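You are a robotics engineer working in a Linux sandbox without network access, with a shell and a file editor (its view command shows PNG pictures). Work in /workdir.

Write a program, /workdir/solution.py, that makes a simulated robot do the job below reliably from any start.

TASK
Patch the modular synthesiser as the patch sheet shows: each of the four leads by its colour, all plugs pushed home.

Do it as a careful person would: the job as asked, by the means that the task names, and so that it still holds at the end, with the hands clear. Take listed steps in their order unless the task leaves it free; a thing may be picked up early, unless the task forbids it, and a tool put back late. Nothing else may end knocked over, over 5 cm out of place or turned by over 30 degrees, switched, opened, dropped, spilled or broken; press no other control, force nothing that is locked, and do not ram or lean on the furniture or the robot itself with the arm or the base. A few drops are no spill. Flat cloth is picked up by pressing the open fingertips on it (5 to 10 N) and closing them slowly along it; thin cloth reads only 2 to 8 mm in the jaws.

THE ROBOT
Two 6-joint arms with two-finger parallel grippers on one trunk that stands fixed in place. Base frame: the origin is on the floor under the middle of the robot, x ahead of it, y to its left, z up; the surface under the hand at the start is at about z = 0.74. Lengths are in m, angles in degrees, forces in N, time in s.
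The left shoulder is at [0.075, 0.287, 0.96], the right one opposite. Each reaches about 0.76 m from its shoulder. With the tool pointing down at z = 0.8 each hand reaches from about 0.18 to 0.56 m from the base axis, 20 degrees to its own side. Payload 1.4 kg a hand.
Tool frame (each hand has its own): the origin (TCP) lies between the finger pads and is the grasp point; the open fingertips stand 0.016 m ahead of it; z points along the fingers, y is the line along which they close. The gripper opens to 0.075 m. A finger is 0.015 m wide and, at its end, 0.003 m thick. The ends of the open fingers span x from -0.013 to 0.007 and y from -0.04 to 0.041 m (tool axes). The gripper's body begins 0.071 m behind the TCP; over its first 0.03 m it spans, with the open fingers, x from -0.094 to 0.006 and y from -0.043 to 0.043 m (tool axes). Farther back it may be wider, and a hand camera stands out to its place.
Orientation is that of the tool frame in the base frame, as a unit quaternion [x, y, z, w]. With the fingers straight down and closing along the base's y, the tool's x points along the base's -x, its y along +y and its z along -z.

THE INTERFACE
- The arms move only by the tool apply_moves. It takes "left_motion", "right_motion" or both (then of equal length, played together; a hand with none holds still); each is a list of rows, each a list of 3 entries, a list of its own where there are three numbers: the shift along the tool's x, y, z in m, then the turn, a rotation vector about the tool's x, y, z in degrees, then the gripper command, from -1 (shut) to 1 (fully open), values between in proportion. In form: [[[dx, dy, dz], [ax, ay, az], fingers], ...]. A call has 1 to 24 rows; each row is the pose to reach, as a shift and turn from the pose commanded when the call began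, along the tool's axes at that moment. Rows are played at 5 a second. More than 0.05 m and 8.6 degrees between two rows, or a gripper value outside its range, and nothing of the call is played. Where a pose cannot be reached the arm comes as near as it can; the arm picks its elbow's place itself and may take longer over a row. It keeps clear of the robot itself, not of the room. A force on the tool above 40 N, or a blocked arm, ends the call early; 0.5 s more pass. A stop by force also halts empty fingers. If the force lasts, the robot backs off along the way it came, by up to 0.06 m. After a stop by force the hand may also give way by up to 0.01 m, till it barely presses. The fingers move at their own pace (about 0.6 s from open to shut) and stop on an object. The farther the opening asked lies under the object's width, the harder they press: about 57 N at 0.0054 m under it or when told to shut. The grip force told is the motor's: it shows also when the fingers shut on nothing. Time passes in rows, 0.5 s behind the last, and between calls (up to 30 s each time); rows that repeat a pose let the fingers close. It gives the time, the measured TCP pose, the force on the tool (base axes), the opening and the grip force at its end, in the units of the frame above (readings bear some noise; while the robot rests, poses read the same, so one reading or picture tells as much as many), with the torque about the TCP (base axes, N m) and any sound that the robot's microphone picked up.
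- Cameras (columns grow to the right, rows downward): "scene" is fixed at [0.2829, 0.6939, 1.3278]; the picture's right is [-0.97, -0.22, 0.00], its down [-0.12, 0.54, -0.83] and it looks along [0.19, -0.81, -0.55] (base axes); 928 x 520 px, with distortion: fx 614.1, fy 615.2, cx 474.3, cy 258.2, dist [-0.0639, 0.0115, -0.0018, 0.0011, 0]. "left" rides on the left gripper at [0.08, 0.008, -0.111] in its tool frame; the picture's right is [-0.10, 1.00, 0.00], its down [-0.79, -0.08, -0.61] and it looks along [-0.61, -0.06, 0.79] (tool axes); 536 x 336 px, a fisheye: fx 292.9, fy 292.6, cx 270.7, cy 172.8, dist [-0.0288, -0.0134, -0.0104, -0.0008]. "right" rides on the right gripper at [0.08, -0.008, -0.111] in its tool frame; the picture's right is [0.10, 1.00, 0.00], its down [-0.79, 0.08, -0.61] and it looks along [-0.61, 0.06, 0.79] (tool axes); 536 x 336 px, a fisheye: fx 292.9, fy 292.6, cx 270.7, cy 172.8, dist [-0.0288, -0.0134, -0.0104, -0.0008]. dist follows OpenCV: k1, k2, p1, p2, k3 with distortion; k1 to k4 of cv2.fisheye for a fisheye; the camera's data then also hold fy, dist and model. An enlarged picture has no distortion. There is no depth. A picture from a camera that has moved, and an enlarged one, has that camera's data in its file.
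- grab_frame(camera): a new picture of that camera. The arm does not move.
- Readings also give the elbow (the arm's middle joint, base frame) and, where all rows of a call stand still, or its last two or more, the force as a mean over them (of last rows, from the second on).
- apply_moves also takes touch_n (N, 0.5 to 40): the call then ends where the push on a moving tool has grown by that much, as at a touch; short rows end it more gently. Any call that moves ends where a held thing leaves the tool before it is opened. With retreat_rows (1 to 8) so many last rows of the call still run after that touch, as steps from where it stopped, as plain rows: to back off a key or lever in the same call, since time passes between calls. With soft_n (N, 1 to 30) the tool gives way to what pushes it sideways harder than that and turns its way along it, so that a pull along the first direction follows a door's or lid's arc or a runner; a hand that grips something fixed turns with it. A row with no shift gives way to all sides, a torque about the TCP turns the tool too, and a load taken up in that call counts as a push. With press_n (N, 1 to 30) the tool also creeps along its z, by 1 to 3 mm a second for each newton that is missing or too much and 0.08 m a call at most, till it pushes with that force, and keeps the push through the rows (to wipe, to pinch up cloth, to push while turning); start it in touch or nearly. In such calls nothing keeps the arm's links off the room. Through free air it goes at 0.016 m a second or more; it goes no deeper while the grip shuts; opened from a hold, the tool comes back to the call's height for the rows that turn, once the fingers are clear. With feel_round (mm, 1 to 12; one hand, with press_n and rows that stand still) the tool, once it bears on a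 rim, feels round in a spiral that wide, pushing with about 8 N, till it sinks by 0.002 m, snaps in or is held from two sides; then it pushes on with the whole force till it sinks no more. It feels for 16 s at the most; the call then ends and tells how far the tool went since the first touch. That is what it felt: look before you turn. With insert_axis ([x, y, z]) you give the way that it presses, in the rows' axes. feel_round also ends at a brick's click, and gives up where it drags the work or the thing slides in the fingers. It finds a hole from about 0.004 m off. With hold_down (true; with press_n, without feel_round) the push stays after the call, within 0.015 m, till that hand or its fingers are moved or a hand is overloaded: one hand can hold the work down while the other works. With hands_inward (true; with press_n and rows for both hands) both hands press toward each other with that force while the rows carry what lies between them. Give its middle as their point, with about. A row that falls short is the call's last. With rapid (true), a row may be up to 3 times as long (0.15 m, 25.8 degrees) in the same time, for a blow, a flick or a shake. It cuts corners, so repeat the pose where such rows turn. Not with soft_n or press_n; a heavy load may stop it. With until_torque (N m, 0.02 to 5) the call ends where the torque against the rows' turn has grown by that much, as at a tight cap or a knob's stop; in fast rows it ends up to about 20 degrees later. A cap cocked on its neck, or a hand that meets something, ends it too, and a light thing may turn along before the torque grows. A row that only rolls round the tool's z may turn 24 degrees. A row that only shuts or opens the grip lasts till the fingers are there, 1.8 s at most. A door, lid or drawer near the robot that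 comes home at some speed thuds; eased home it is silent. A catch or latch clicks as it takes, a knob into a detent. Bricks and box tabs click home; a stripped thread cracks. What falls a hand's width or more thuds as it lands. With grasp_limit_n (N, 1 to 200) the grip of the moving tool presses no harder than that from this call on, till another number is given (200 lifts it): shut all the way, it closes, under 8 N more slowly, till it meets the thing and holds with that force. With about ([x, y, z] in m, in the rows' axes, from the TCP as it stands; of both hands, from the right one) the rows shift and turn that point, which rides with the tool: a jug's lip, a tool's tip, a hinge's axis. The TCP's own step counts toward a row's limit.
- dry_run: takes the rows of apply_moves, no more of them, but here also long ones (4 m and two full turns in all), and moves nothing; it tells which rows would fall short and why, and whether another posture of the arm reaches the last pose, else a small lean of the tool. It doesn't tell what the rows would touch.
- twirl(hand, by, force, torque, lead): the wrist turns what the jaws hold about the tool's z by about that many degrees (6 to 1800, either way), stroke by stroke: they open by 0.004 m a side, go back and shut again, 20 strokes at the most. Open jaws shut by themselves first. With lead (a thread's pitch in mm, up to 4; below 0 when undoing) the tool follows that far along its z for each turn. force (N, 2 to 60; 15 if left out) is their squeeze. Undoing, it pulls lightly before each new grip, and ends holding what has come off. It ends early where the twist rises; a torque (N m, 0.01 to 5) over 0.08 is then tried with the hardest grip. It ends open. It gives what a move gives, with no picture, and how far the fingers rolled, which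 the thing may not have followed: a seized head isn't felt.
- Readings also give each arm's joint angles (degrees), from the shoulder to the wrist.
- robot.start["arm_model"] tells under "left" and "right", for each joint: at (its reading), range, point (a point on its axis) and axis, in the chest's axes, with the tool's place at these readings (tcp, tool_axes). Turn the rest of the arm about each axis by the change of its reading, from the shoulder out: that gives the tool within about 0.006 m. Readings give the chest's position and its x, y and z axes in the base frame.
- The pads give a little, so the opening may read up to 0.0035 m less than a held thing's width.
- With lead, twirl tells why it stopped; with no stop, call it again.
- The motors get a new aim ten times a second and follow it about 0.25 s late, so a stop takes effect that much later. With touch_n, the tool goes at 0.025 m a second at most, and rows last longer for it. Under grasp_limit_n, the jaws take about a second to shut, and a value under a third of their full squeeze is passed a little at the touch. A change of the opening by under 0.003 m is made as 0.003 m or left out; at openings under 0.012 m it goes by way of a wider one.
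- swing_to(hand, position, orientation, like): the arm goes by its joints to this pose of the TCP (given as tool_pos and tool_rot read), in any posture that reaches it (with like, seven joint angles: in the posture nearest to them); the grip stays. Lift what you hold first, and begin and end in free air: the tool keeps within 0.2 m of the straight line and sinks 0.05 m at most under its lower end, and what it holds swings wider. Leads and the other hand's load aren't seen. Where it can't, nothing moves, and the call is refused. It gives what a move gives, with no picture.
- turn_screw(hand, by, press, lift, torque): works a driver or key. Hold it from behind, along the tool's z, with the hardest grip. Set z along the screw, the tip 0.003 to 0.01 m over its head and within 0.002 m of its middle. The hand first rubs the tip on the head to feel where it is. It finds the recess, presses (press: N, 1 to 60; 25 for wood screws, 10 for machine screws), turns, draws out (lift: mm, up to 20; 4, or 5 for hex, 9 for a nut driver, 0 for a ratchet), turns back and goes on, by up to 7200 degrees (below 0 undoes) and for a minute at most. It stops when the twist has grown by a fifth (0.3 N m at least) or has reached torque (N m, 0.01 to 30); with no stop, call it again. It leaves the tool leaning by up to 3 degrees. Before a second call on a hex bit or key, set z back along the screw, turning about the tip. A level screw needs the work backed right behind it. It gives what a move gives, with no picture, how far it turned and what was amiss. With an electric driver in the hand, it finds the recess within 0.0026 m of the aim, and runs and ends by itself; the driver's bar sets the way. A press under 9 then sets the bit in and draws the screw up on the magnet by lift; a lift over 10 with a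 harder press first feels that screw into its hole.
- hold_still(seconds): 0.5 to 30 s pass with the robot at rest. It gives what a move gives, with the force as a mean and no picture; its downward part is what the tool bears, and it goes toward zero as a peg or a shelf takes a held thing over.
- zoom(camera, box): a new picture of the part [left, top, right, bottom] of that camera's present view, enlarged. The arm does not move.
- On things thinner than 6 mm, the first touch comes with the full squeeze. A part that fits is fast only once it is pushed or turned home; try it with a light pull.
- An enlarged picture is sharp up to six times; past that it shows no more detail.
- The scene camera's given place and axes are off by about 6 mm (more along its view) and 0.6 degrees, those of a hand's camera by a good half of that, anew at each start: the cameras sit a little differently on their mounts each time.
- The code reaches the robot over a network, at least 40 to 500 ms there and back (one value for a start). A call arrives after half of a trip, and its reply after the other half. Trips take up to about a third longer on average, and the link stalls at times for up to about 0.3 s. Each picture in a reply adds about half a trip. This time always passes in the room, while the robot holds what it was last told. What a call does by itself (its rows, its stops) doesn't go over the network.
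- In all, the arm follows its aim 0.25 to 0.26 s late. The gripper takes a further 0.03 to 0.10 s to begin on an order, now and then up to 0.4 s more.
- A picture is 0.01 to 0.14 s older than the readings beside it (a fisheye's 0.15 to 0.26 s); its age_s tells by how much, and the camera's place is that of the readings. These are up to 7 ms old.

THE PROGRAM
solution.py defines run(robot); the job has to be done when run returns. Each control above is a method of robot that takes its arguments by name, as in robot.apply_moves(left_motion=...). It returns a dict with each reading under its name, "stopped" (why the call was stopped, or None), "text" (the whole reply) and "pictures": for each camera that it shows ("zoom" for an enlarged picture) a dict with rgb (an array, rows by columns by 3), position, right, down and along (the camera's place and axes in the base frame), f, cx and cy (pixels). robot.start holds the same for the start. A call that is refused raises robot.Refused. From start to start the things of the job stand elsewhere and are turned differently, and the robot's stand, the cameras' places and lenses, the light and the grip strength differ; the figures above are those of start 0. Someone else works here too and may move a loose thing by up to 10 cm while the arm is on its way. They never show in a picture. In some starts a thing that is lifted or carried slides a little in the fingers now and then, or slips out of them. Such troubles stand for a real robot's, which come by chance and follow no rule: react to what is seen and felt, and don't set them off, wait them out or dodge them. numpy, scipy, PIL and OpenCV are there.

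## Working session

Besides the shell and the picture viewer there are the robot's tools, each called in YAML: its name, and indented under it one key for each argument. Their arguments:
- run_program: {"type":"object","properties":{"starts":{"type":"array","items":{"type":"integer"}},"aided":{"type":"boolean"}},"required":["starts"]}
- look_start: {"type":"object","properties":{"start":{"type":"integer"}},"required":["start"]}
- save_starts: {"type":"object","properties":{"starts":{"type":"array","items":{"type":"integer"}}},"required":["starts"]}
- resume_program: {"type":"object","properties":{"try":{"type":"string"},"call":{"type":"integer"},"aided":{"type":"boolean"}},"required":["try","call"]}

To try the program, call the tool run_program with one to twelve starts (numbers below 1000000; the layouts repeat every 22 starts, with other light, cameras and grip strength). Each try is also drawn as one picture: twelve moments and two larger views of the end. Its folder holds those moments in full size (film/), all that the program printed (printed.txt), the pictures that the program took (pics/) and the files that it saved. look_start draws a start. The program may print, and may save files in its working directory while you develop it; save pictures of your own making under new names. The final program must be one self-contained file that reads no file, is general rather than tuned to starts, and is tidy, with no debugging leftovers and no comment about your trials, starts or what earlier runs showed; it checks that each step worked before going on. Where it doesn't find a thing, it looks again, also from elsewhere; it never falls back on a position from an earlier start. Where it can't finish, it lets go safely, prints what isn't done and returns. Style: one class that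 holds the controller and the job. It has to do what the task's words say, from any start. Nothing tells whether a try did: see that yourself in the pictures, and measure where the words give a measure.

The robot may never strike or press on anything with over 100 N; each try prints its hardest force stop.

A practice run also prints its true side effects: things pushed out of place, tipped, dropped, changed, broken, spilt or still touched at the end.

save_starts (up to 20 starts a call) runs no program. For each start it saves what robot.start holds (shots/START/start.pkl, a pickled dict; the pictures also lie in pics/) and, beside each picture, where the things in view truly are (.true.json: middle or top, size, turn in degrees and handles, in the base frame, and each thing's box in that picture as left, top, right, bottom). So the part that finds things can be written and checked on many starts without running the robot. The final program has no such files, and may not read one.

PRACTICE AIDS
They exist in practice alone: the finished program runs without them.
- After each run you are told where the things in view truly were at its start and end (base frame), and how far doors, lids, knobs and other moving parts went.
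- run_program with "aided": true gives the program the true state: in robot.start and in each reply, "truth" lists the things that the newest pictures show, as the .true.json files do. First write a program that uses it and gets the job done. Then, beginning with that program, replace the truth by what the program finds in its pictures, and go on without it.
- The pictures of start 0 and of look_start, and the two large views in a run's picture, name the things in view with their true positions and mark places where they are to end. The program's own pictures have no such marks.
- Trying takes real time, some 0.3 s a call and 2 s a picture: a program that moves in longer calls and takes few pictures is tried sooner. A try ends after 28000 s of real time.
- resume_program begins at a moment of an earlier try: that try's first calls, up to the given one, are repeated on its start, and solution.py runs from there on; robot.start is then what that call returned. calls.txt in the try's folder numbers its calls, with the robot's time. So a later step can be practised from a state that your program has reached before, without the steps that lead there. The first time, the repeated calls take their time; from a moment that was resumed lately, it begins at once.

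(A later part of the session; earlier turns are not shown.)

```bash
cd /workdir && wc -l src/*.py && cat x8.py && grep -n "def " src/d_arms.py src/e_job.py | head -120
```

```text
   73 src/0_head.py
   60 src/a_geom.py
  224 src/b_panel.py
  293 src/c_plugs.py
  193 src/d_arms.py
  895 src/e_job.py
 1738 total

def experiment(robot):
    import sys
    N = {-75: 200}.get(round(robot.start["right_tool_pos"][1] * 1e3), 299)
    j = restore(robot, "037_start238", N)
    f = Patcher.draw
    def draw(j, hand, path):
        r = f(j, hand, path)
        for t in robot.zoom(camera="scene", box=[0, 0, 928, 520])["truth"]:
            if t["name"] in ("modular synthesiser", "blue patch plug"): print(r, t["name"], t["centre"], t["tilt"], t["yaw"])
        return r
    Patcher.draw = draw
    j.hoist("right")
src/d_arms.py:5:def tool_pose(position, yaw, pitch, roll=0):
src/d_arms.py:10:def tool_numbers(pose):
src/d_arms.py:15:def way_between(first, last, count):
src/d_arms.py:21:def rows_between(first, last, pace):
src/d_arms.py:26:def in_rows(starts, paths, pace):
src/d_arms.py:36:def arm_chain(model, chest):
src/d_arms.py:45:def forward(arm, angles):
src/d_arms.py:57:def solve(arm, goal):
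src/d_arms.py:70:def joint_change(arm, angles, change):
src/d_arms.py:75:def within_limits(arm, angles):
src/d_arms.py:79:def eased(arm, pose):
src/d_arms.py:89:def hand_points(arm, angles):
src/d_arms.py:101:def gap_between(points, others):
src/d_arms.py:107:def pinch_pose(plug, yaw, pitch, along):
src/d_arms.py:114:def ground_of(plug):
src/d_arms.py:119:def grounded(plug, view):
src/d_arms.py:125:def fingertip_height(tool):
src/d_arms.py:129:def centred(plug):
src/d_arms.py:135:def catching_pose(plug, yaw, lean):
src/d_arms.py:144:def standing(place=(0, 0, 0)):
src/d_arms.py:149:def ideal_hold():
src/d_arms.py:154:def backed(tool, distance):
src/d_arms.py:159:def clearance(tool, points):
src/d_arms.py:165:def grips_plug(width):
src/d_arms.py:169:def grip_of(held):
src/d_arms.py:175:def sits_right(held, at_a_pinch=False):
src/d_arms.py:182:def far_end(plug):
src/d_arms.py:188:def side_of(y):
src/d_arms.py:192:def raised(pose, height):
src/e_job.py:12:    def __init__(self, robot):
src/e_job.py:37:    def read_pose(self, hand):
src/e_job.py:40:    def angles(self, hand):
src/e_job.py:43:    def correction(self, hand):
src/e_job.py:46:    def pose(self, hand):
src/e_job.py:49:    def as_command(self, hand, pose, force=(0, 0, 0)):
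src/e_job.py:56:    def reaches(self, hand, pose):
src/e_job.py:69:    def rows(self, hand, commands):
src/e_job.py:74:    def allows(self, paths):
src/e_job.py:84:    def play(self, commands, rests=1, pace=0.035, **options):
src/e_job.py:105:    def send(self, paths, pace=0.035, **options):
src/e_job.py:109:    def move(self, paths, pace=0.035):
src/e_job.py:119:    def adjust(self, hand, goal):
src/e_job.py:124:    def bear(self, hand, goals, force, **options):
src/e_job.py:128:    def touch_down(self, hand, pose):
src/e_job.py:136:    def grip(self, hand, opening):
src/e_job.py:141:    def station(self, hand, x, y, z, yaw, pitch):
src/e_job.py:145:    def park(self, hand, *away_from):
src/e_job.py:152:    def free_hands(self):
src/e_job.py:157:    def look(self, hand, box):
src/e_job.py:165:    def track_panel(self, view):
src/e_job.py:178:    def find_panel(self):
src/e_job.py:192:    def calibrate_cameras(self):
src/e_job.py:206:    def calibrate_arms(self):
src/e_job.py:223:    def explain(self, sightings):
src/e_job.py:227:        def unpack(values):
src/e_job.py:234:        def misses(values):
src/e_job.py:246:    def read_patch(self):
src/e_job.py:263:    def survey(self):
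src/e_job.py:279:    def inspect(self, hand, doubt):
src/e_job.py:290:    def first_grasp(self, hand, grasps):
src/e_job.py:298:    def plugging_grasp(self, hand, plug):
src/e_job.py:304:    def carrying_grasp(self, hand, plug):
src/e_job.py:309:    def best_grasp(self, hand, plug):
src/e_job.py:313:    def pick(self, hand, plug, grasp_of):
src/e_job.py:343:    def shut_on(self, hand, plug):
src/e_job.py:352:    def pick_up(self, attempt):
src/e_job.py:374:    def draw(self, hand, path):
src/e_job.py:385:    def pull_on(self, hand):
src/e_job.py:391:    def pinch_case(self, hand):
src/e_job.py:406:    def leave_case(self, hand):
src/e_job.py:410:    def unhook(self, hand):
src/e_job.py:431:    def hoist(self, hand):
src/e_job.py:449:    def hanging_pose(self, hand, heading):
src/e_job.py:463:    def sight_hanging(self, hand, plug, box, reach):
src/e_job.py:467:    def locate_hanging(self, hand):
src/e_job.py:483:    def way_in(self, hand, sightings, least_gap):
src/e_job.py:496:    def close_in(self, hand, sightings, way):
src/e_job.py:501:        def short_of(plug, distance):
src/e_job.py:524:    def withdraw(self, hand):
src/e_job.py:530:    def catch(self, hand):
src/e_job.py:543:    def side_by_side(self, middle, z):
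src/e_job.py:548:    def take_end(self, hand):
src/e_job.py:562:    def take_lead(self, attempt):
src/e_job.py:573:    def upright(self, hand, place, height):
src/e_job.py:584:    def tip(self, hand):
src/e_job.py:588:    def sight_panel(self, hand, box):
src/e_job.py:597:    def follow_panel(self, hand):
src/e_job.py:604:    def gauge(self):
src/e_job.py:616:    def measure_lean(self, hand, at_a_pinch):
src/e_job.py:627:    def within_easy_reach(self, hand):
src/e_job.py:633:    def approach(self, hand, jack):
src/e_job.py:646:    def aim(self, hand, jack):
src/e_job.py:658:    def find_hole(self, hand, jack, shift):
src/e_job.py:673:    def leaning(self, hand, mouth, depth, pitch, roll=0):
src/e_job.py:679:    def ease_in(self, hand):
src/e_job.py:688:    def draw_out(self, hand):
src/e_job.py:696:    def seat(self, hand, jack):
src/e_job.py:711:    def pressing(self, hand, pose, force):
src/e_job.py:721:    def push_home(self, hand, pitch):
src/e_job.py:740:    def let_go(self, hand):
src/e_job.py:748:    def gap_under(self, hand, jack):
src/e_job.py:757:    def take_standing(self, hand, jack, gap):
src/e_job.py:769:    def release(self, hand, jack):
src/e_job.py:783:    def unplug(self, hand):
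src/e_job.py:802:    def plug_in(self):
src/e_job.py:815:    def back_off(self):
src/e_job.py:827:    def lay_down(self):
src/e_job.py:842:    def loose_ends(self, colour):
src/e_job.py:845:    def patch_lead(self, colour):
src/e_job.py:860:    def check_plugs(self):
src/e_job.py:868:    def report(self):
src/e_job.py:875:    def run(self):
src/e_job.py:894:def run(robot):
```

```bash
cd /workdir && cat src/d_arms.py
```

```text
# ---------------------------------------------------------------- the arms

def tool_pose(position, yaw, pitch, roll=0):
    """A tool pose. With no yaw and pitch the fingers point down; a pitch above 0 points them away from the robot."""
    return frame(position, Rotation.from_euler("ZYX", [yaw, -pitch, roll], degrees=True).as_matrix() * [-1, 1, -1])


def tool_numbers(pose):
    """A tool's position and its turn from pointing down, which can be blended without taking the wrist through its stop."""
    return np.r_[pose[:3, 3], turn_vector(pose[:3, :3] * [-1, 1, -1])]


def way_between(first, last, count):
    """So many evenly spaced tool poses after the first, up to the last."""
    rows = np.linspace(tool_numbers(first), tool_numbers(last), count + 1)[1:]
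    return [frame(row[:3], turn(row[3:]) * [-1, 1, -1]) for row in rows]


def rows_between(first, last, pace):
    step = tool_numbers(last) - tool_numbers(first)
    return int(max(norm(step[:3]) / pace, np.degrees(norm(step[3:])) / 7)) + 1


def in_rows(starts, paths, pace):
    """The hands' paths from their starts, cut in step into rows that the robot takes."""
    ways = {hand: [starts[hand]] for hand in paths}
    for goals in zip(*paths.values()):
        count = max(rows_between(way[-1], goal, pace) for way, goal in zip(ways.values(), goals))
        for way, goal in zip(ways.values(), goals):
            way += way_between(way[-1], goal, count)
    return {hand: way[1:] for hand, way in ways.items()}


def arm_chain(model, chest):
    """An arm's moving joints in the base frame."""
    used = norm(model["axis"], axis=1) > 0.5
    tool = frame(model["tcp"], Rotation.from_matrix(np.transpose(model["tool_axes"])).as_matrix())
    return SimpleNamespace(used=used, at=np.radians(model["at"])[used], limits=np.radians(model["range"])[used].T,
                           tool=chest @ tool, points=placed(chest, model["point"])[used],
                           axes=unit(np.array(model["axis"])[used]) @ chest[:3, :3].T)


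def forward(arm, angles):
    """The tool's pose at these joint angles, and how it moves with each of them."""
    pose, points, axes = np.eye(4), [], []
    for point, axis, angle in zip(arm.points, arm.axes, angles - arm.at):
        points.append(placed(pose, point))
        axes.append(pose[:3, :3] @ axis)
        rotation = turn(axis * angle)
        pose = pose @ frame(point - rotation @ point, rotation)
    pose = pose @ arm.tool
    return pose, np.hstack([np.cross(axes, pose[:3, 3] - points), axes]).T


def solve(arm, goal):
    """The joint angles that put the tool at a pose, whatever their limits."""
    angles = arm.at
    for _ in range(25):
        pose, slopes = forward(arm, angles)
        miss = offset(goal, pose, pose[:3, 3])
        if norm(miss) < 1e-5:
            break
        step = slopes.T @ np.linalg.solve(slopes @ slopes.T + 1e-5 * np.eye(6), miss)
        angles = angles + step * min(1, 0.5 / np.abs(step).max())
    return angles


def joint_change(arm, angles, change):
    """How the tool is carried when the joints turn on from these angles."""
    return forward(arm, angles + change)[0] @ inv(forward(arm, angles)[0])


def within_limits(arm, angles):
    return (angles > arm.limits[0] + 0.03).all() and (angles < arm.limits[1] - 0.03).all()


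def eased(arm, pose):
    """The pose, with the fingers tilted away from the robot as far as the wrist's stop demands."""
    for _ in range(20):
        angles = solve(arm, pose)
        if angles[3] < arm.limits[1, 3] - 0.03:
            break
        pose = nudged(pose, np.r_[0, 0, 0, -0.035 * forward(arm, angles)[1][3:, 3]], pose[:3, 3])
    return pose


def hand_points(arm, angles):
    """Points that outline a hand: fingers, body, camera, and the wrist with its motor."""
    pose, slopes = forward(arm, angles)
    fingers = np.linspace(grid([-0.007, 0.006], [-0.02, 0.02], [FINGERTIP]), grid([-0.094, 0.006], [-0.04, 0.04], [-0.07]), 7)
    hand = np.vstack([fingers.reshape(-1, 3), grid([-0.094, -0.044, 0.006], [-0.055, 0, 0.055], [-0.075, -0.11]),
                      grid([0.066, 0.094], [-0.022, 0.022], [-0.1, -0.13]), grid([-0.075, -0.013], [-0.02, 0.02], [-0.16, -0.2])])
    across, along = slopes[3:, 3:5].T
    motor = [0.031 * (np.cos(angle) * across + np.sin(angle) * np.cross(along, across)) - distance * along
             for angle, distance in grid(np.radians(np.arange(0, 360, 30)), [0.05, 0.072, 0.093])]
    return np.vstack([placed(pose, hand), placed(pose, [-0.044, 0, -0.166]) + motor])


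def gap_between(points, others):
    """How far apart two sets of points are at least, where a plane parts them; 0 where none does."""
    ways = unit(grid(*[[-1, -0.4, 0, 0.4, 1]] * 3))
    return ((points @ ways.T).min(0) - (others @ ways.T).max(0)).max()


def pinch_pose(plug, yaw, pitch, along):
    """The tool pose whose fingertips rest on the table either side of a lying plug, so far along its barrel."""
    place = placed(plug, [along, 0, 0])
    place[2] = ground_of(plug) + 0.0063 * abs(np.sin(np.radians(pitch)))
    return tool_pose(place, (yaw + 180) % 360 - 180, pitch) @ frame([0, 0, -FINGERTIP])


def ground_of(plug):
    """The height of the lowest point of a lying plug's barrel."""
    return placed(plug, [[0, 0, 0], [BARREL_LENGTH, 0, 0]])[:, 2].min() - BARREL_RADIUS


def grounded(plug, view):
    """A lying plug's pose, slid along a view's line of sight till it rests on the table."""
    ray = middle_of(plug) - view.pose[:3, 3]
    return shifted(plug, ray * (TABLE_Z - ground_of(plug)) / ray[2])


def fingertip_height(tool):
    return placed(tool, [[0.006, 0, FINGERTIP], [-0.0065, 0, FINGERTIP]])[:, 2].min()


def centred(plug):
    """The pose in the tool's frame that a plug takes when the fingers shut on it."""
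    axis, side = unit(plug[:3, 0] * [1, 0, 1]), np.array([0, 1, 0])
    return frame(middle_of(plug) * [1, 0, 1] - axis * BARREL_LENGTH / 2, np.transpose([axis, side, np.cross(axis, side)]))


def catching_pose(plug, yaw, lean):
    """The tool pose that comes at a hanging plug with this heading and holds it for plugging, at this lean to the fingers' ends."""
    axis = plug[:3, 0]
    ahead = unit(np.cross(flat_frame(0, yaw)[:3, 1], axis))
    place = placed(plug, [GRIP_PLACE, 0, 0]) + GRIP_DEPTH * ahead
    level = frame(place, np.transpose([ahead, np.cross(axis, ahead), axis]))
    return level @ tool_pose(0, 0, 90 - lean) @ frame([0, 0, -FINGERTIP])


def standing(place=(0, 0, 0)):
    """The pose of a plug whose pin points straight down."""
    return frame(place, turn([0, -np.pi / 2, 0]))


def ideal_hold():
    """A plug's pose in the tool's frame when it is held just right for plugging."""
    return inv(catching_pose(standing(), 0, GRIP_LEAN)) @ standing()


def backed(tool, distance):
    """A tool pose, drawn back along its camera's line of sight to the fingertips."""
    return tool @ frame(distance * np.array([0.53, 0, -0.85]))


def clearance(tool, points):
    """How far the nearest of some points stays from the sloping backs of the fingers, up to 0.02 m."""
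    x, y, z = placed(inv(tool), points).T
    return np.min(np.maximum(0.7 * (z - FINGERTIP - x - 0.0052), np.abs(y) - 0.055), initial=0.02)


def grips_plug(width):
    return 0.008 < width < 0.0115


def grip_of(held):
    """How a plug sits in the tool: how far along its barrel and beyond its axis the fingertips are, and its lean to their ends."""
    along, _, short = placed(inv(held), [0, 0, FINGERTIP])
    return along, -short, np.degrees(np.arctan2(-held[2, 0], -held[0, 0]))


def sits_right(held, at_a_pinch=False):
    """Whether a plug at this pose in the tool's frame can be plugged in."""
    along, depth, lean = grip_of(held)
    least_depth, least_lean = (-0.0022, 14) if at_a_pinch else (-0.0005, 17)
    return abs(along - GRIP_PLACE) < 0.0055 and least_depth < depth < 0.009 and least_lean < lean < 47


def far_end(plug):
    """Where about the other plug hangs when a lead is held by this one."""
    way = plug[:3, 0]
    return standing(middle_of(plug) + 0.07 * unit(way * [1, 1, 0]) - [0, 0, 0.268 - 0.055 * way[2]])


def side_of(y):
    return "left" if y > 0 else "right"


def raised(pose, height):
    return shifted(pose, [0, 0, height])
```

```bash
cd /workdir && sed -n 1,460p src/e_job.py
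```

```text
# ---------------------------------------------------------------- the job

class Patcher:
    """Patches the synthesiser. Each hand takes one end of a lead off the table, and they plug in by turns.

    Poses are true poses in the base frame; only commands and readings are in the arms' own, slightly wrong terms.
    A step that fails raises RuntimeError.
    """

    def __init__(self, robot):
        self.robot = robot
        self.reading = start = robot.start
        chest = frame(start["chest position"], Rotation.from_matrix(np.transpose(start["chest axes"])).as_matrix())
        self.arms = {hand: arm_chain(start["arm_model"][hand], chest) for hand in SIDES}
        self.command = {hand: self.read_pose(hand) for hand in SIDES}
        self.opening = {hand: FULL_WIDTH for hand in SIDES}
        self.joint_error = {hand: np.zeros(6) for hand in SIDES}
        self.told_mount = {hand: inv(camera_pose(start["pictures"][hand])) @ self.read_pose(hand) for hand in SIDES}
        self.mount = dict(self.told_mount)
        self.lens = {hand: [start["pictures"][hand][name] for name in ("f", "cx", "cy")] for hand in SIDES}
        self.trail = {}
        self.held = {}
        self.overreach = {hand: 0.004 for hand in SIDES}
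        self.panel = None
        self.patch = {}
        self.seated = {}
        self.proud = set()
        self.hook = None
        self.colour = None
        self.snapped = False
        self.popped = False

    # ------------------------------------------------------------ moving

    def read_pose(self, hand):
        return frame(self.reading[hand + "_tool_pos"], Rotation.from_quat(self.reading[hand + "_tool_rot"]).as_matrix())

    def angles(self, hand):
        return np.radians(self.reading[hand + "_joint angles"])[self.arms[hand].used]

    def correction(self, hand):
        return joint_change(self.arms[hand], self.angles(hand), self.joint_error[hand])

    def pose(self, hand):
        return self.correction(hand) @ self.read_pose(hand)

    def as_command(self, hand, pose, force=(0, 0, 0)):
        """The command that brings the tool to a pose and has its fingertips press with a force there."""
        angles = solve(self.arms[hand], pose)
        slopes = forward(self.arms[hand], angles)[1]
        torques = slopes.T @ np.r_[force, np.cross(FINGERTIP * pose[:3, 2], force)]
        return joint_change(self.arms[hand], angles, torques / STIFFNESS - self.joint_error[hand]) @ pose

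    def reaches(self, hand, pose):
        """Whether the hand can take this pose, clear of the synthesiser, its plugs and the robot's bench."""
        arm = self.arms[hand]
        angles = solve(arm, pose)
        if norm(forward(arm, angles)[0] - pose) > 1e-3 or not within_limits(arm, angles - self.joint_error[hand]):
            return False
        points = hand_points(arm, angles)
        on_bench = (points[:, 0] < BENCH_EDGE + 0.01) & (points[:, 2] < BENCH_TOP + 0.01)
        x, y, z = placed(inv(self.panel), points).T
        on_synth = (np.abs(y) < 0.174) & (np.abs(x) < 0.079) & (z < np.where(x < 0, 0.009, 0.024))
        on_plugs = [(np.hypot(x - jack[0], y - jack[1]) < 0.028) & (z < 0.055) for jack in self.seated.values()]
        return not (on_bench.any() or on_synth.any() or np.any(on_plugs))

    def rows(self, hand, commands):
        grip = 2 * self.opening[hand] / FULL_WIDTH - 1
        return [[step[:3, 3].tolist(), np.degrees(turn_vector(step[:3, :3])).tolist(), grip]
                for step in inv(self.command[hand]) @ np.array(commands)]

    def allows(self, paths):
        """Whether the hands can take these poses together, clear of each other and of the robot's body."""
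        outlines = [[hand_points(arm, solve(arm, pose)) for pose in paths.get(hand, [self.pose(hand)])]
                    for hand, arm in self.arms.items()]
        if min(map(gap_between, *np.broadcast_arrays(*outlines))) < 0.005:
            return False
        motions = {hand + "_motion": self.rows(hand, [eased(self.arms[hand], self.as_command(hand, pose)) for pose in path])
                   for hand, path in paths.items()}
        return "fall short" not in self.robot.dry_run(**motions)["text"]

    def play(self, commands, rests=1, pace=0.035, **options):
        """Send the hands through their lists of commands, in step, and see that no plug was lost on the way."""
        ways = in_rows(self.command, commands, pace)
        ways = {hand: [eased(self.arms[hand], row) for row in way + way[-1:] * rests] for hand, way in ways.items()}
        ways = in_rows(self.command, ways, 0.04)
        while any(ways.values()):
            motions = {hand + "_motion": self.rows(hand, way[:24]) for hand, way in ways.items()}
            self.reading = self.robot.apply_moves(**motions, **options)
            self.snapped |= "snap" in self.reading["text"]
            self.popped |= "pop" in self.reading["text"]
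            cut_short = self.reading["stopped"] or "out of reach" in self.reading["text"]
            for hand, way in ways.items():
                self.command[hand] = self.read_pose(hand) if cut_short else way[:24][-1]
                del way[:len(way) if cut_short else 24]
            if self.reading["stopped"]:
                self.command = {hand: self.read_pose(hand) for hand in SIDES}
        for hand in list(self.held):
            if self.reading[hand + "_width"] < 0.006:
                del self.held[hand]
                raise RuntimeError(f"the plug slipped out of the {hand} hand")

    def send(self, paths, pace=0.035, **options):
        """Lead the hands through their lists of poses, as far as they get."""
        self.play({hand: [self.as_command(hand, pose) for pose in path] for hand, path in paths.items()}, pace=pace, **options)

    def move(self, paths, pace=0.035):
        """Lead the hands through their lists of poses, and see that they arrive."""
        for limit in (0.008, 0.02):
            self.send(paths, pace)
            paths = {hand: path[-1:] for hand, path in paths.items() if norm(self.pose(hand)[:3, 3] - path[-1][:3, 3]) > limit}
            if not paths:
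                return
            self.command.update({hand: self.read_pose(hand) for hand in paths})
        raise RuntimeError(f"the {min(paths)} hand did not get where it was sent")

    def adjust(self, hand, goal):
        """Make a short move from where the hand has got to in free air, which also takes out what it trails."""
        self.trail[hand] = inv(self.read_pose(hand)) @ self.command[hand]
        self.bear(hand, [goal], 0)

    def bear(self, hand, goals, force, **options):
        """Go on from an adjusting move through these poses, bearing down with a force."""
        self.play({hand: [self.as_command(hand, goal, [0, 0, -force]) @ self.trail[hand] for goal in goals]}, pace=0.008, **options)

    def touch_down(self, hand, pose):
        """Lower the fingertips to a pose on the table, and on till the table bears them."""
        self.adjust(hand, raised(pose, -0.004))
        for depth in (0.004, 0.008):
            if self.pose(hand)[2, 3] > pose[2, 3] - depth + 0.002:
                return
            self.bear(hand, [raised(pose, -depth - 0.004)], 0)

    def grip(self, hand, opening):
        self.opening[hand] = opening
        self.play({hand: [self.command[hand]]}, rests=1 if opening else 3)
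        return self.reading[hand + "_width"]

    def station(self, hand, x, y, z, yaw, pitch):
        """A pose given for the left hand, or its mirror image for the right."""
        return tool_pose([x, SIDES[hand] * y, z], SIDES[hand] * yaw, pitch)

    def park(self, hand, *away_from):
        """Take a free hand up and out to its side, clear of where the other one is and is to work."""
        if hand not in self.held:
            self.opening[hand] = FULL_WIDTH
            inner = max(SIDES[hand] * y for y in (self.pose(OTHER[hand])[1, 3], *away_from))
            self.move({hand: [self.station(hand, 0.31, np.clip(inner + 0.27, 0.24, 0.5), 0.97, 0, -3)]})

    def free_hands(self):
        return [hand for hand in SIDES if hand not in self.held]

    # ------------------------------------------------------------ looking

    def look(self, hand, box):
        picture = self.robot.zoom(camera=hand, box=box)["pictures"]["zoom"]
        view = SimpleNamespace(rgb=picture["rgb"].astype(np.float32), f=picture["f"],
                               centre=np.array([picture["cx"], picture["cy"]]), pose=self.pose(hand) @ inv(self.mount[hand]),
                               tool=self.mount[hand], read=camera_pose(picture) @ self.told_mount[hand])
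        view.clear = hand_mask(view, self.reading[hand + "_width"])
        return view

    def track_panel(self, view):
        """The panel's pose in a view's camera frame, sought about where it was; None if it isn't there."""
        guess = inv(view.pose) @ levelled(self.panel)
        fits = []
        for shift in grid([0], [0, -0.005, 0.005], [0, -0.004, 0.004, -0.008, 0.008]):
            fits.append(fit_panel(view, guess @ frame(shift), True, (12, 8, 5, 3, 2)))
            if fits[-1][1] >= 5:
                break
        pose, rings, _ = max(fits, key=lambda fit: fit[2])
        if rings >= 3:
            return pose
        return match_panel(view, scattered(guess, [0.004, 0.02, 0.03], 1500, np.random.default_rng(0)), True)

    def find_panel(self):
        """Search the table for the synthesiser, moving the free hands. Gives the views that show it, each with its pose."""
        guesses = np.array([flat_frame([x, y, PANEL_Z], heading) for x, y, heading in
                            grid(np.arange(0.4, 0.68, 0.012), np.arange(-0.3, 0.31, 0.012), np.arange(-24, 25, 8))])
        for station in ((0.39, 0.12, 1.0, -10, 25), (0.4, 0.18, 0.98, -5, 35), (0.34, 0.1, 1.03, -20, 20)):
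            self.send({hand: [self.station(hand, *station)] for hand in self.free_hands()})
            views = [self.look(hand, WIDE_BOX) for hand in SIDES]
            poses = [match_panel(view, inv(view.pose) @ guesses, True) for view in views]
            sightings = [(view, pose) for view, pose in zip(views, poses) if pose is not None]
            for view, pose in sightings:
                self.panel = levelled(view.pose @ pose)
                return sightings
        raise RuntimeError("the synthesiser is not to be seen")

    def calibrate_cameras(self):
        """Find where each hand's camera sits, from the fingertips that it sees."""
        wanting = list(SIDES)
        for station in ((0.3, 0.16, 0.97, 0, -10), (0.3, 0.1, 0.92, 0, -10), (0.33, 0.2, 0.92, 10, -15), (0.38, 0.2, 1.03, 0, 60)):
            self.move({hand: [self.station(hand, *station)] for hand in SIDES})
            for hand in list(wanting):
                mount = fit_fingers(self.look(hand, FINGER_BOX), self.reading[hand + "_width"])
                if mount is not None:
                    self.mount[hand] = mount
                    wanting.remove(hand)
            if not wanting:
                return
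        raise RuntimeError("a camera does not show its fingertips")

    def calibrate_arms(self):
        """Find how far each joint stands from its reading, by looking at the panel from several postures."""
        for _ in range(3):
            self.find_panel()
            sightings = []
            for station in ((-0.2, 0.1, 0.17, -10, 8), (-0.1, 0.09, 0.12, -15, 25),
                            (-0.075, 0.085, 0.07, -20, 52), (-0.15, 0.1, 0.17, -5, 42)):
                self.move({hand: [self.panel @ self.station(hand, *station)] for hand in SIDES})
                for hand in SIDES:
                    view = self.look(hand, WIDE_BOX)
                    pose = self.track_panel(view)
                    if pose is not None:
                        sightings.append((hand, self.angles(hand), view.read, pose))
            if all(sum(sighting[0] == hand for sighting in sightings) >= 3 for hand in SIDES) and self.explain(sightings):
                return
        raise RuntimeError("the views of the panel do not agree")

    def explain(self, sightings):
        """Take the joint errors, camera tilts and panel pose that explain the sightings, if any do."""
        spread = np.r_[np.tile([0.035] * 6 + [0.008] * 3, 2), 0.03, 0.03, 0.1]

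        def unpack(values):
            *arms, (x, y, heading) = np.split(values * spread, [9, 18])
            tips = {hand: placed(mount, [0, 0, FINGERTIP]) for hand, mount in self.mount.items()}
            return ({hand: arm[:6] for hand, arm in zip(SIDES, arms)},
                    {hand: nudged(self.mount[hand], np.r_[0, 0, 0, arm[6:]], tips[hand]) for hand, arm in zip(SIDES, arms)},
                    nudged(self.panel, [x, y, 0, 0, 0, heading], self.panel[:3, 3]))

        def misses(values):
            errors, mounts, panel = unpack(values)
            seen = [joint_change(self.arms[hand], angles, errors[hand]) @ read @ inv(mounts[hand]) @ pose
                    for hand, angles, read, pose in sightings]
            return np.r_[np.ravel([offset(pose, panel, panel[:3, 3]) / np.repeat([0.0007, 0.004], 3) for pose in seen]), values]

        fit = least_squares(misses, np.zeros(len(spread)), loss="soft_l1", f_scale=2)
        if np.abs(fit.fun).mean() > 2:
            return False
        self.joint_error, self.mount, self.panel = unpack(fit.x)
        return True

    def read_patch(self):
        """Read off the sheet which two jacks each lead joins."""
        tilt = frame(0, turn([0, -np.radians(60), 0]))
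        places = grid([0.07, 0.11, 0.15, 0.19], np.arange(-0.2, 0.21, 0.012), np.arange(0.06, 0.21, 0.012)) + self.panel[:3, 3]
        guesses = np.array([flat_frame(place, heading) @ tilt for place, heading in product(places, (-15, 0, 15))])
        for station in ((-0.14, 0.09, 0.23, -10, 58), (-0.15, 0.14, 0.2, -15, 66), (-0.17, 0.09, 0.25, 0, 52)):
            self.move({hand: [self.panel @ self.station(hand, *station)] for hand in SIDES})
            for hand in SIDES:
                view = self.look(hand, WIDE_BOX)
                drawing = match_panel(view, inv(view.pose) @ guesses, False, 2.0)
                patch = drawing is not None and read_sheet(view, drawing)
                if patch:
                    self.patch = {colour: dict(zip(SIDES, sorted((JACKS[name] for name in names), key=lambda jack: -jack[1])))
                                  for colour, names in patch.items()}
                    return
        raise RuntimeError("the patch sheet could not be read")

    def survey(self):
        """Look over the table for a lead's plugs. Gives them and the views."""
        views, plugs = [], []
        for station in ((0.33, 0.12, 1.0, 0, -2), (0.38, 0.2, 0.97, 0, 8), (0.33, 0.3, 0.98, 0, -2), (0.38, 0.09, 0.96, -10, 12),
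                        (0.43, 0.28, 0.97, 0, 25), (0.29, 0.1, 0.93, 0, -12)):
            self.send({hand: [self.station(hand, *station)] for hand in SIDES})
            for hand in SIDES:
                views.append(self.look(hand, WIDE_BOX))
                seen = [grounded(plug, views[-1]) for plug in lying_plugs(views[-1], self.colour, 0.74)]
                plugs += [plug for plug in seen if all(norm(middle_of(plug) - middle_of(other)) > 0.016 for other in plugs)]
            if len(plugs) >= 2:
                break
        if not plugs:
            raise RuntimeError(f"no {self.colour} plug is to be seen on the table")
        return plugs, views

    def inspect(self, hand, doubt):
        """Measure how the plug sits between the fingers, given the doubt about its depth. False if it doesn't show."""
        view = self.look(hand, PLUG_BOX)
        spread = [0.004, 0.0006, doubt, 1e-4, 0.006, 0.03]
        pose, share = fit_plug(view, tint_of(view.rgb, self.colour), view.tool @ self.held[hand], spread)
        if share > 0.3:
            self.held[hand] = inv(view.tool) @ pose
        return share > 0.3

    # ------------------------------------------------------------ taking a lead off the table

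    def first_grasp(self, hand, grasps):
        """The first of these grasps that the hand can go down on; None if there is none."""
        for grasp in grasps:
            path = [raised(grasp, 0.07), raised(grasp, 0.035), shifted(grasp, [0, -SIDES[hand] * 0.003, 0])]
            if self.reaches(hand, grasp) and self.reaches(hand, raised(grasp, 0.03)) and self.allows({hand: path}):
                return grasp
        return None

    def plugging_grasp(self, hand, plug):
        """The tilted grasp from which a lying plug can be stood in a jack."""
        if abs(heading_of(plug)) > 65:
            return None
        return self.first_grasp(hand, [pinch_pose(plug, heading_of(plug), PICK_PITCH, GRIP_PLACE)])

    def carrying_grasp(self, hand, plug):
        """An upright grasp of a lying plug. Where room is short, the fingers may swing the plug round as they shut."""
        return self.first_grasp(hand, (pinch_pose(plug, heading_of(plug) + flip + SIDES[hand] * twist, pitch, BARREL_LENGTH / 2)
                                       for flip, twist, pitch in grid([0, 180], [0, 15, 30], [0, -12, 12, -24, 24, 36])))

    def best_grasp(self, hand, plug):
        grasp = self.plugging_grasp(hand, plug)
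        return self.carrying_grasp(hand, plug) if grasp is None else grasp

    def pick(self, hand, plug, grasp_of):
        """Go down on a lying plug and grip it. False, with the hand raised, if it isn't there or doesn't come right."""
        self.opening[hand] = 0.06
        grasp = grasp_of(hand, plug)
        if grasp is None:
            return False
        self.move({hand: [shifted(grasp, [0, SIDES[hand] * 0.02, 0.11]), raised(grasp, 0.04)]})
        view = self.look(hand, PANEL_BOX)
        plug = plug_near(view, self.colour, plug)
        grasp = None if plug is None else grasp_of(hand, plug)
        if grasp is not None:
            right, left = room_beside(view, plug)
            self.opening[hand] = 0.034
            self.adjust(hand, raised(grasp, 0.016))
            plug = plug_near(self.look(hand, PLUG_BOX), self.colour, plug, plug)
            grasp = grasp_of(hand, plug)
        if grasp is not None:
            grasp = shifted(grasp, (left - right) / 2 * plug[:3, 1])
            self.opening[hand] = left + right + 0.025 * abs(plug[:3, 0] @ grasp[:3, 1])
            self.adjust(hand, raised(grasp, 0.012))
            self.touch_down(hand, grasp)
            lack = fingertip_height(self.pose(hand)) - ground_of(plug)
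            if lack > 0.008:
                self.grip(hand, 0.05)  # A finger stands on something, and rolls it aside.
            elif self.shut_on(hand, raised(plug, lack)):
                self.move({hand: [raised(self.pose(hand), 0.015)]})
                return True
        self.move({hand: [raised(self.pose(hand), 0.05)]})
        return False

    def shut_on(self, hand, plug):
        """Grip the plug that is between the fingers. False, with the fingers open again, if they did not get it."""
        if grips_plug(self.grip(hand, 0)):
            self.held[hand] = centred(inv(self.pose(hand)) @ plug)
            self.inspect(hand, 0.005)
            return True
        self.grip(hand, PICK_WIDTH)
        return False

    def pick_up(self, attempt):
        """Take hold of a plug of the lead, first trying the one that lies freer.

        A lead that runs in under the synthesiser near a foot may be looped round it, and falls to the hand on that side.
        """
        entries = entries_of(self.find_panel(), self.colour)
        if entries and (len(entries) != 2 or abs(entries[1]) > FOOT_Y - 0.016):
            self.hook = self.hook or side_of(entries[-1])
        for retry in range(attempt, attempt + 4):
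            plugs, views = self.survey()
            clutter = clutter_map(views, self.colour)
            plugs.sort(key=lambda plug: clutter[map_cells(plug_area(plug))].mean())
            plug = plugs[retry % len(plugs)]
            grasp_of = self.carrying_grasp if retry or self.hook or clutter_about(clutter, plug) > 12 else self.best_grasp
            for hand in [self.hook] if self.hook else sorted(SIDES, key=lambda hand: -SIDES[hand] * plug[1, 3]):
                self.park(OTHER[hand], plug[1, 3])
                if grasp_of(hand, plug) is not None:
                    if self.pick(hand, plug, grasp_of):
                        return
                    break
        raise RuntimeError(f"no hand got hold of a {self.colour} plug")

    def draw(self, hand, path):
        """Draw the held lead along a path, step by step. False, with the pull eased off, if something holds it fast."""
        steps = [self.pose(hand)]
        steps += in_rows({hand: steps[0]}, {hand: path}, 0.028)[hand]
        for count, step in enumerate(steps[1:]):
            self.send({hand: [step]}, 0.015)
            if self.pull_on(hand) > SNAG_FORCE:
                self.send({hand: [steps[max(count - 1, 0)]]})
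                return False
        return True

    def pull_on(self, hand):
        """How hard a hand is pulled toward the bottom of the synthesiser's front."""
        here = placed(inv(self.panel), self.pose(hand)[:3, 3])
        edge = np.array([-PANEL_DEPTH / 2, np.clip(here[1], -FOOT_Y, FOOT_Y), TABLE_Z - PANEL_Z])
        return self.reading[hand + "_force"] @ self.panel[:3, :3] @ unit(edge - here)

    def pinch_case(self, hand):
        """Take the synthesiser by the front edge of its wooden cheek."""
        for further in (0, 0.003, 0.006):
            grasp = self.station(hand, further - PANEL_DEPTH / 2, CHEEK_Y, -0.03, 0, 48) @ frame([0.006, 0, -FINGERTIP])
            self.opening[hand] = 0.036
            self.move({hand: [self.panel @ shifted(grasp, [-0.04, 0, 0.11])]})
            self.sight_panel(hand, WIDE_BOX)
            self.panel = levelled(self.panel)
            self.move({hand: [self.panel @ shifted(grasp, [-0.025, 0, 0.03]), self.panel @ shifted(grasp, [-0.012, 0, 0])]}, 0.02)
            self.adjust(hand, self.panel @ shifted(grasp, [0.005, 0, 0]))
            if 0.01 < self.grip(hand, 0) < 0.016:
                return
            self.leave_case(hand)
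        raise RuntimeError("the synthesiser's cheek cannot be gripped")

    def leave_case(self, hand):
        self.grip(hand, 0.03)
        self.move({hand: [shifted(self.pose(hand), [-0.025, 0, 0.01]), shifted(self.pose(hand), [-0.04, 0, 0.08])]}, 0.02)

    def unhook(self, hand):
        """Free the held lead from round a foot: the other hand tilts the case back while this one draws the lead out, low down."""
        lifter, side, low = OTHER[hand], SIDES[hand], TABLE_Z + 0.036
        x, y, _ = placed(self.panel, [-FOOT_X, side * FOOT_Y, 0])
        before = self.station(hand, x - 0.14, max(side * y - 0.03, min(side * self.pose(hand)[1, 3], side * y + 0.08)), low, -10, 0)
        self.draw(hand, [before])
        self.pinch_case(lifter)
        level = self.pose(lifter)
        hinge = placed(self.panel, [FOOT_X, 0, TABLE_Z - PANEL_Z])
        tilted = nudged(level, np.r_[0, 0, 0, self.panel[:3, :3] @ [0.03 * side, 0.21, 0]], hinge)
        for force in np.arange(6, 23, 2):
            self.bear(lifter, [tilted], -force)
            if self.pose(lifter)[2, 3] > level[2, 3] + 0.022:
                break
        out = self.station(hand, 0.3, side * y + np.sqrt(max(0.24 ** 2 - (x - 0.3) ** 2, 0)), low, -20, -15)
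        try:
            self.draw(hand, [out, raised(out, 0.19)])
        finally:
            self.bear(lifter, [level], 0)
            self.leave_case(lifter)

    def hoist(self, hand):
        """Raise the lead by the plug in this hand. If it is caught, free it, or lay it down for the hand on that side."""
        for _ in range(2):
            if self.hook == hand:
                self.unhook(hand)
            here = self.pose(hand)
            self.park(OTHER[hand], here[1, 3], 0)
            if self.draw(hand, [self.station(hand, 0.38, SIDES[hand] * here[1, 3], 1.03, 0, 20)]):
                self.hook = None
                return
            self.hook = side_of(placed(inv(self.panel), here[:3, 3])[1])
            if self.hook != hand:
                break
        self.lay_down()
        raise RuntimeError("the lead is caught under the synthesiser")

    # ------------------------------------------------------------ catching a hanging plug

    def hanging_pose(self, hand, heading):
        """The pose in which a hand that holds one plug has the other one hanging at the catching place.

        The cable leaves the hand at about this heading, and as little upward as can be, since a sharp bend would stay in it.
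        """
        tools = [self.station(hand, 0, 0, 0, yaw, pitch) @ flat_frame(0, spin)
                 for yaw, pitch, spin in grid([-75, -50, -25, 0], [30, 50, 70], np.arange(-105, 106, 35))]
        tools.sort(key=lambda tool: (tool @ self.held[hand])[:3, 0] @ ([0, 0, 1] - flat_frame(0, SIDES[hand] * heading)[:3, 0]))
        for tool in tools:
            tool = shifted(tool, CATCHING_PLACE - middle_of(far_end(tool @ self.held[hand])))
            if self.reaches(hand, tool):
                return tool
```

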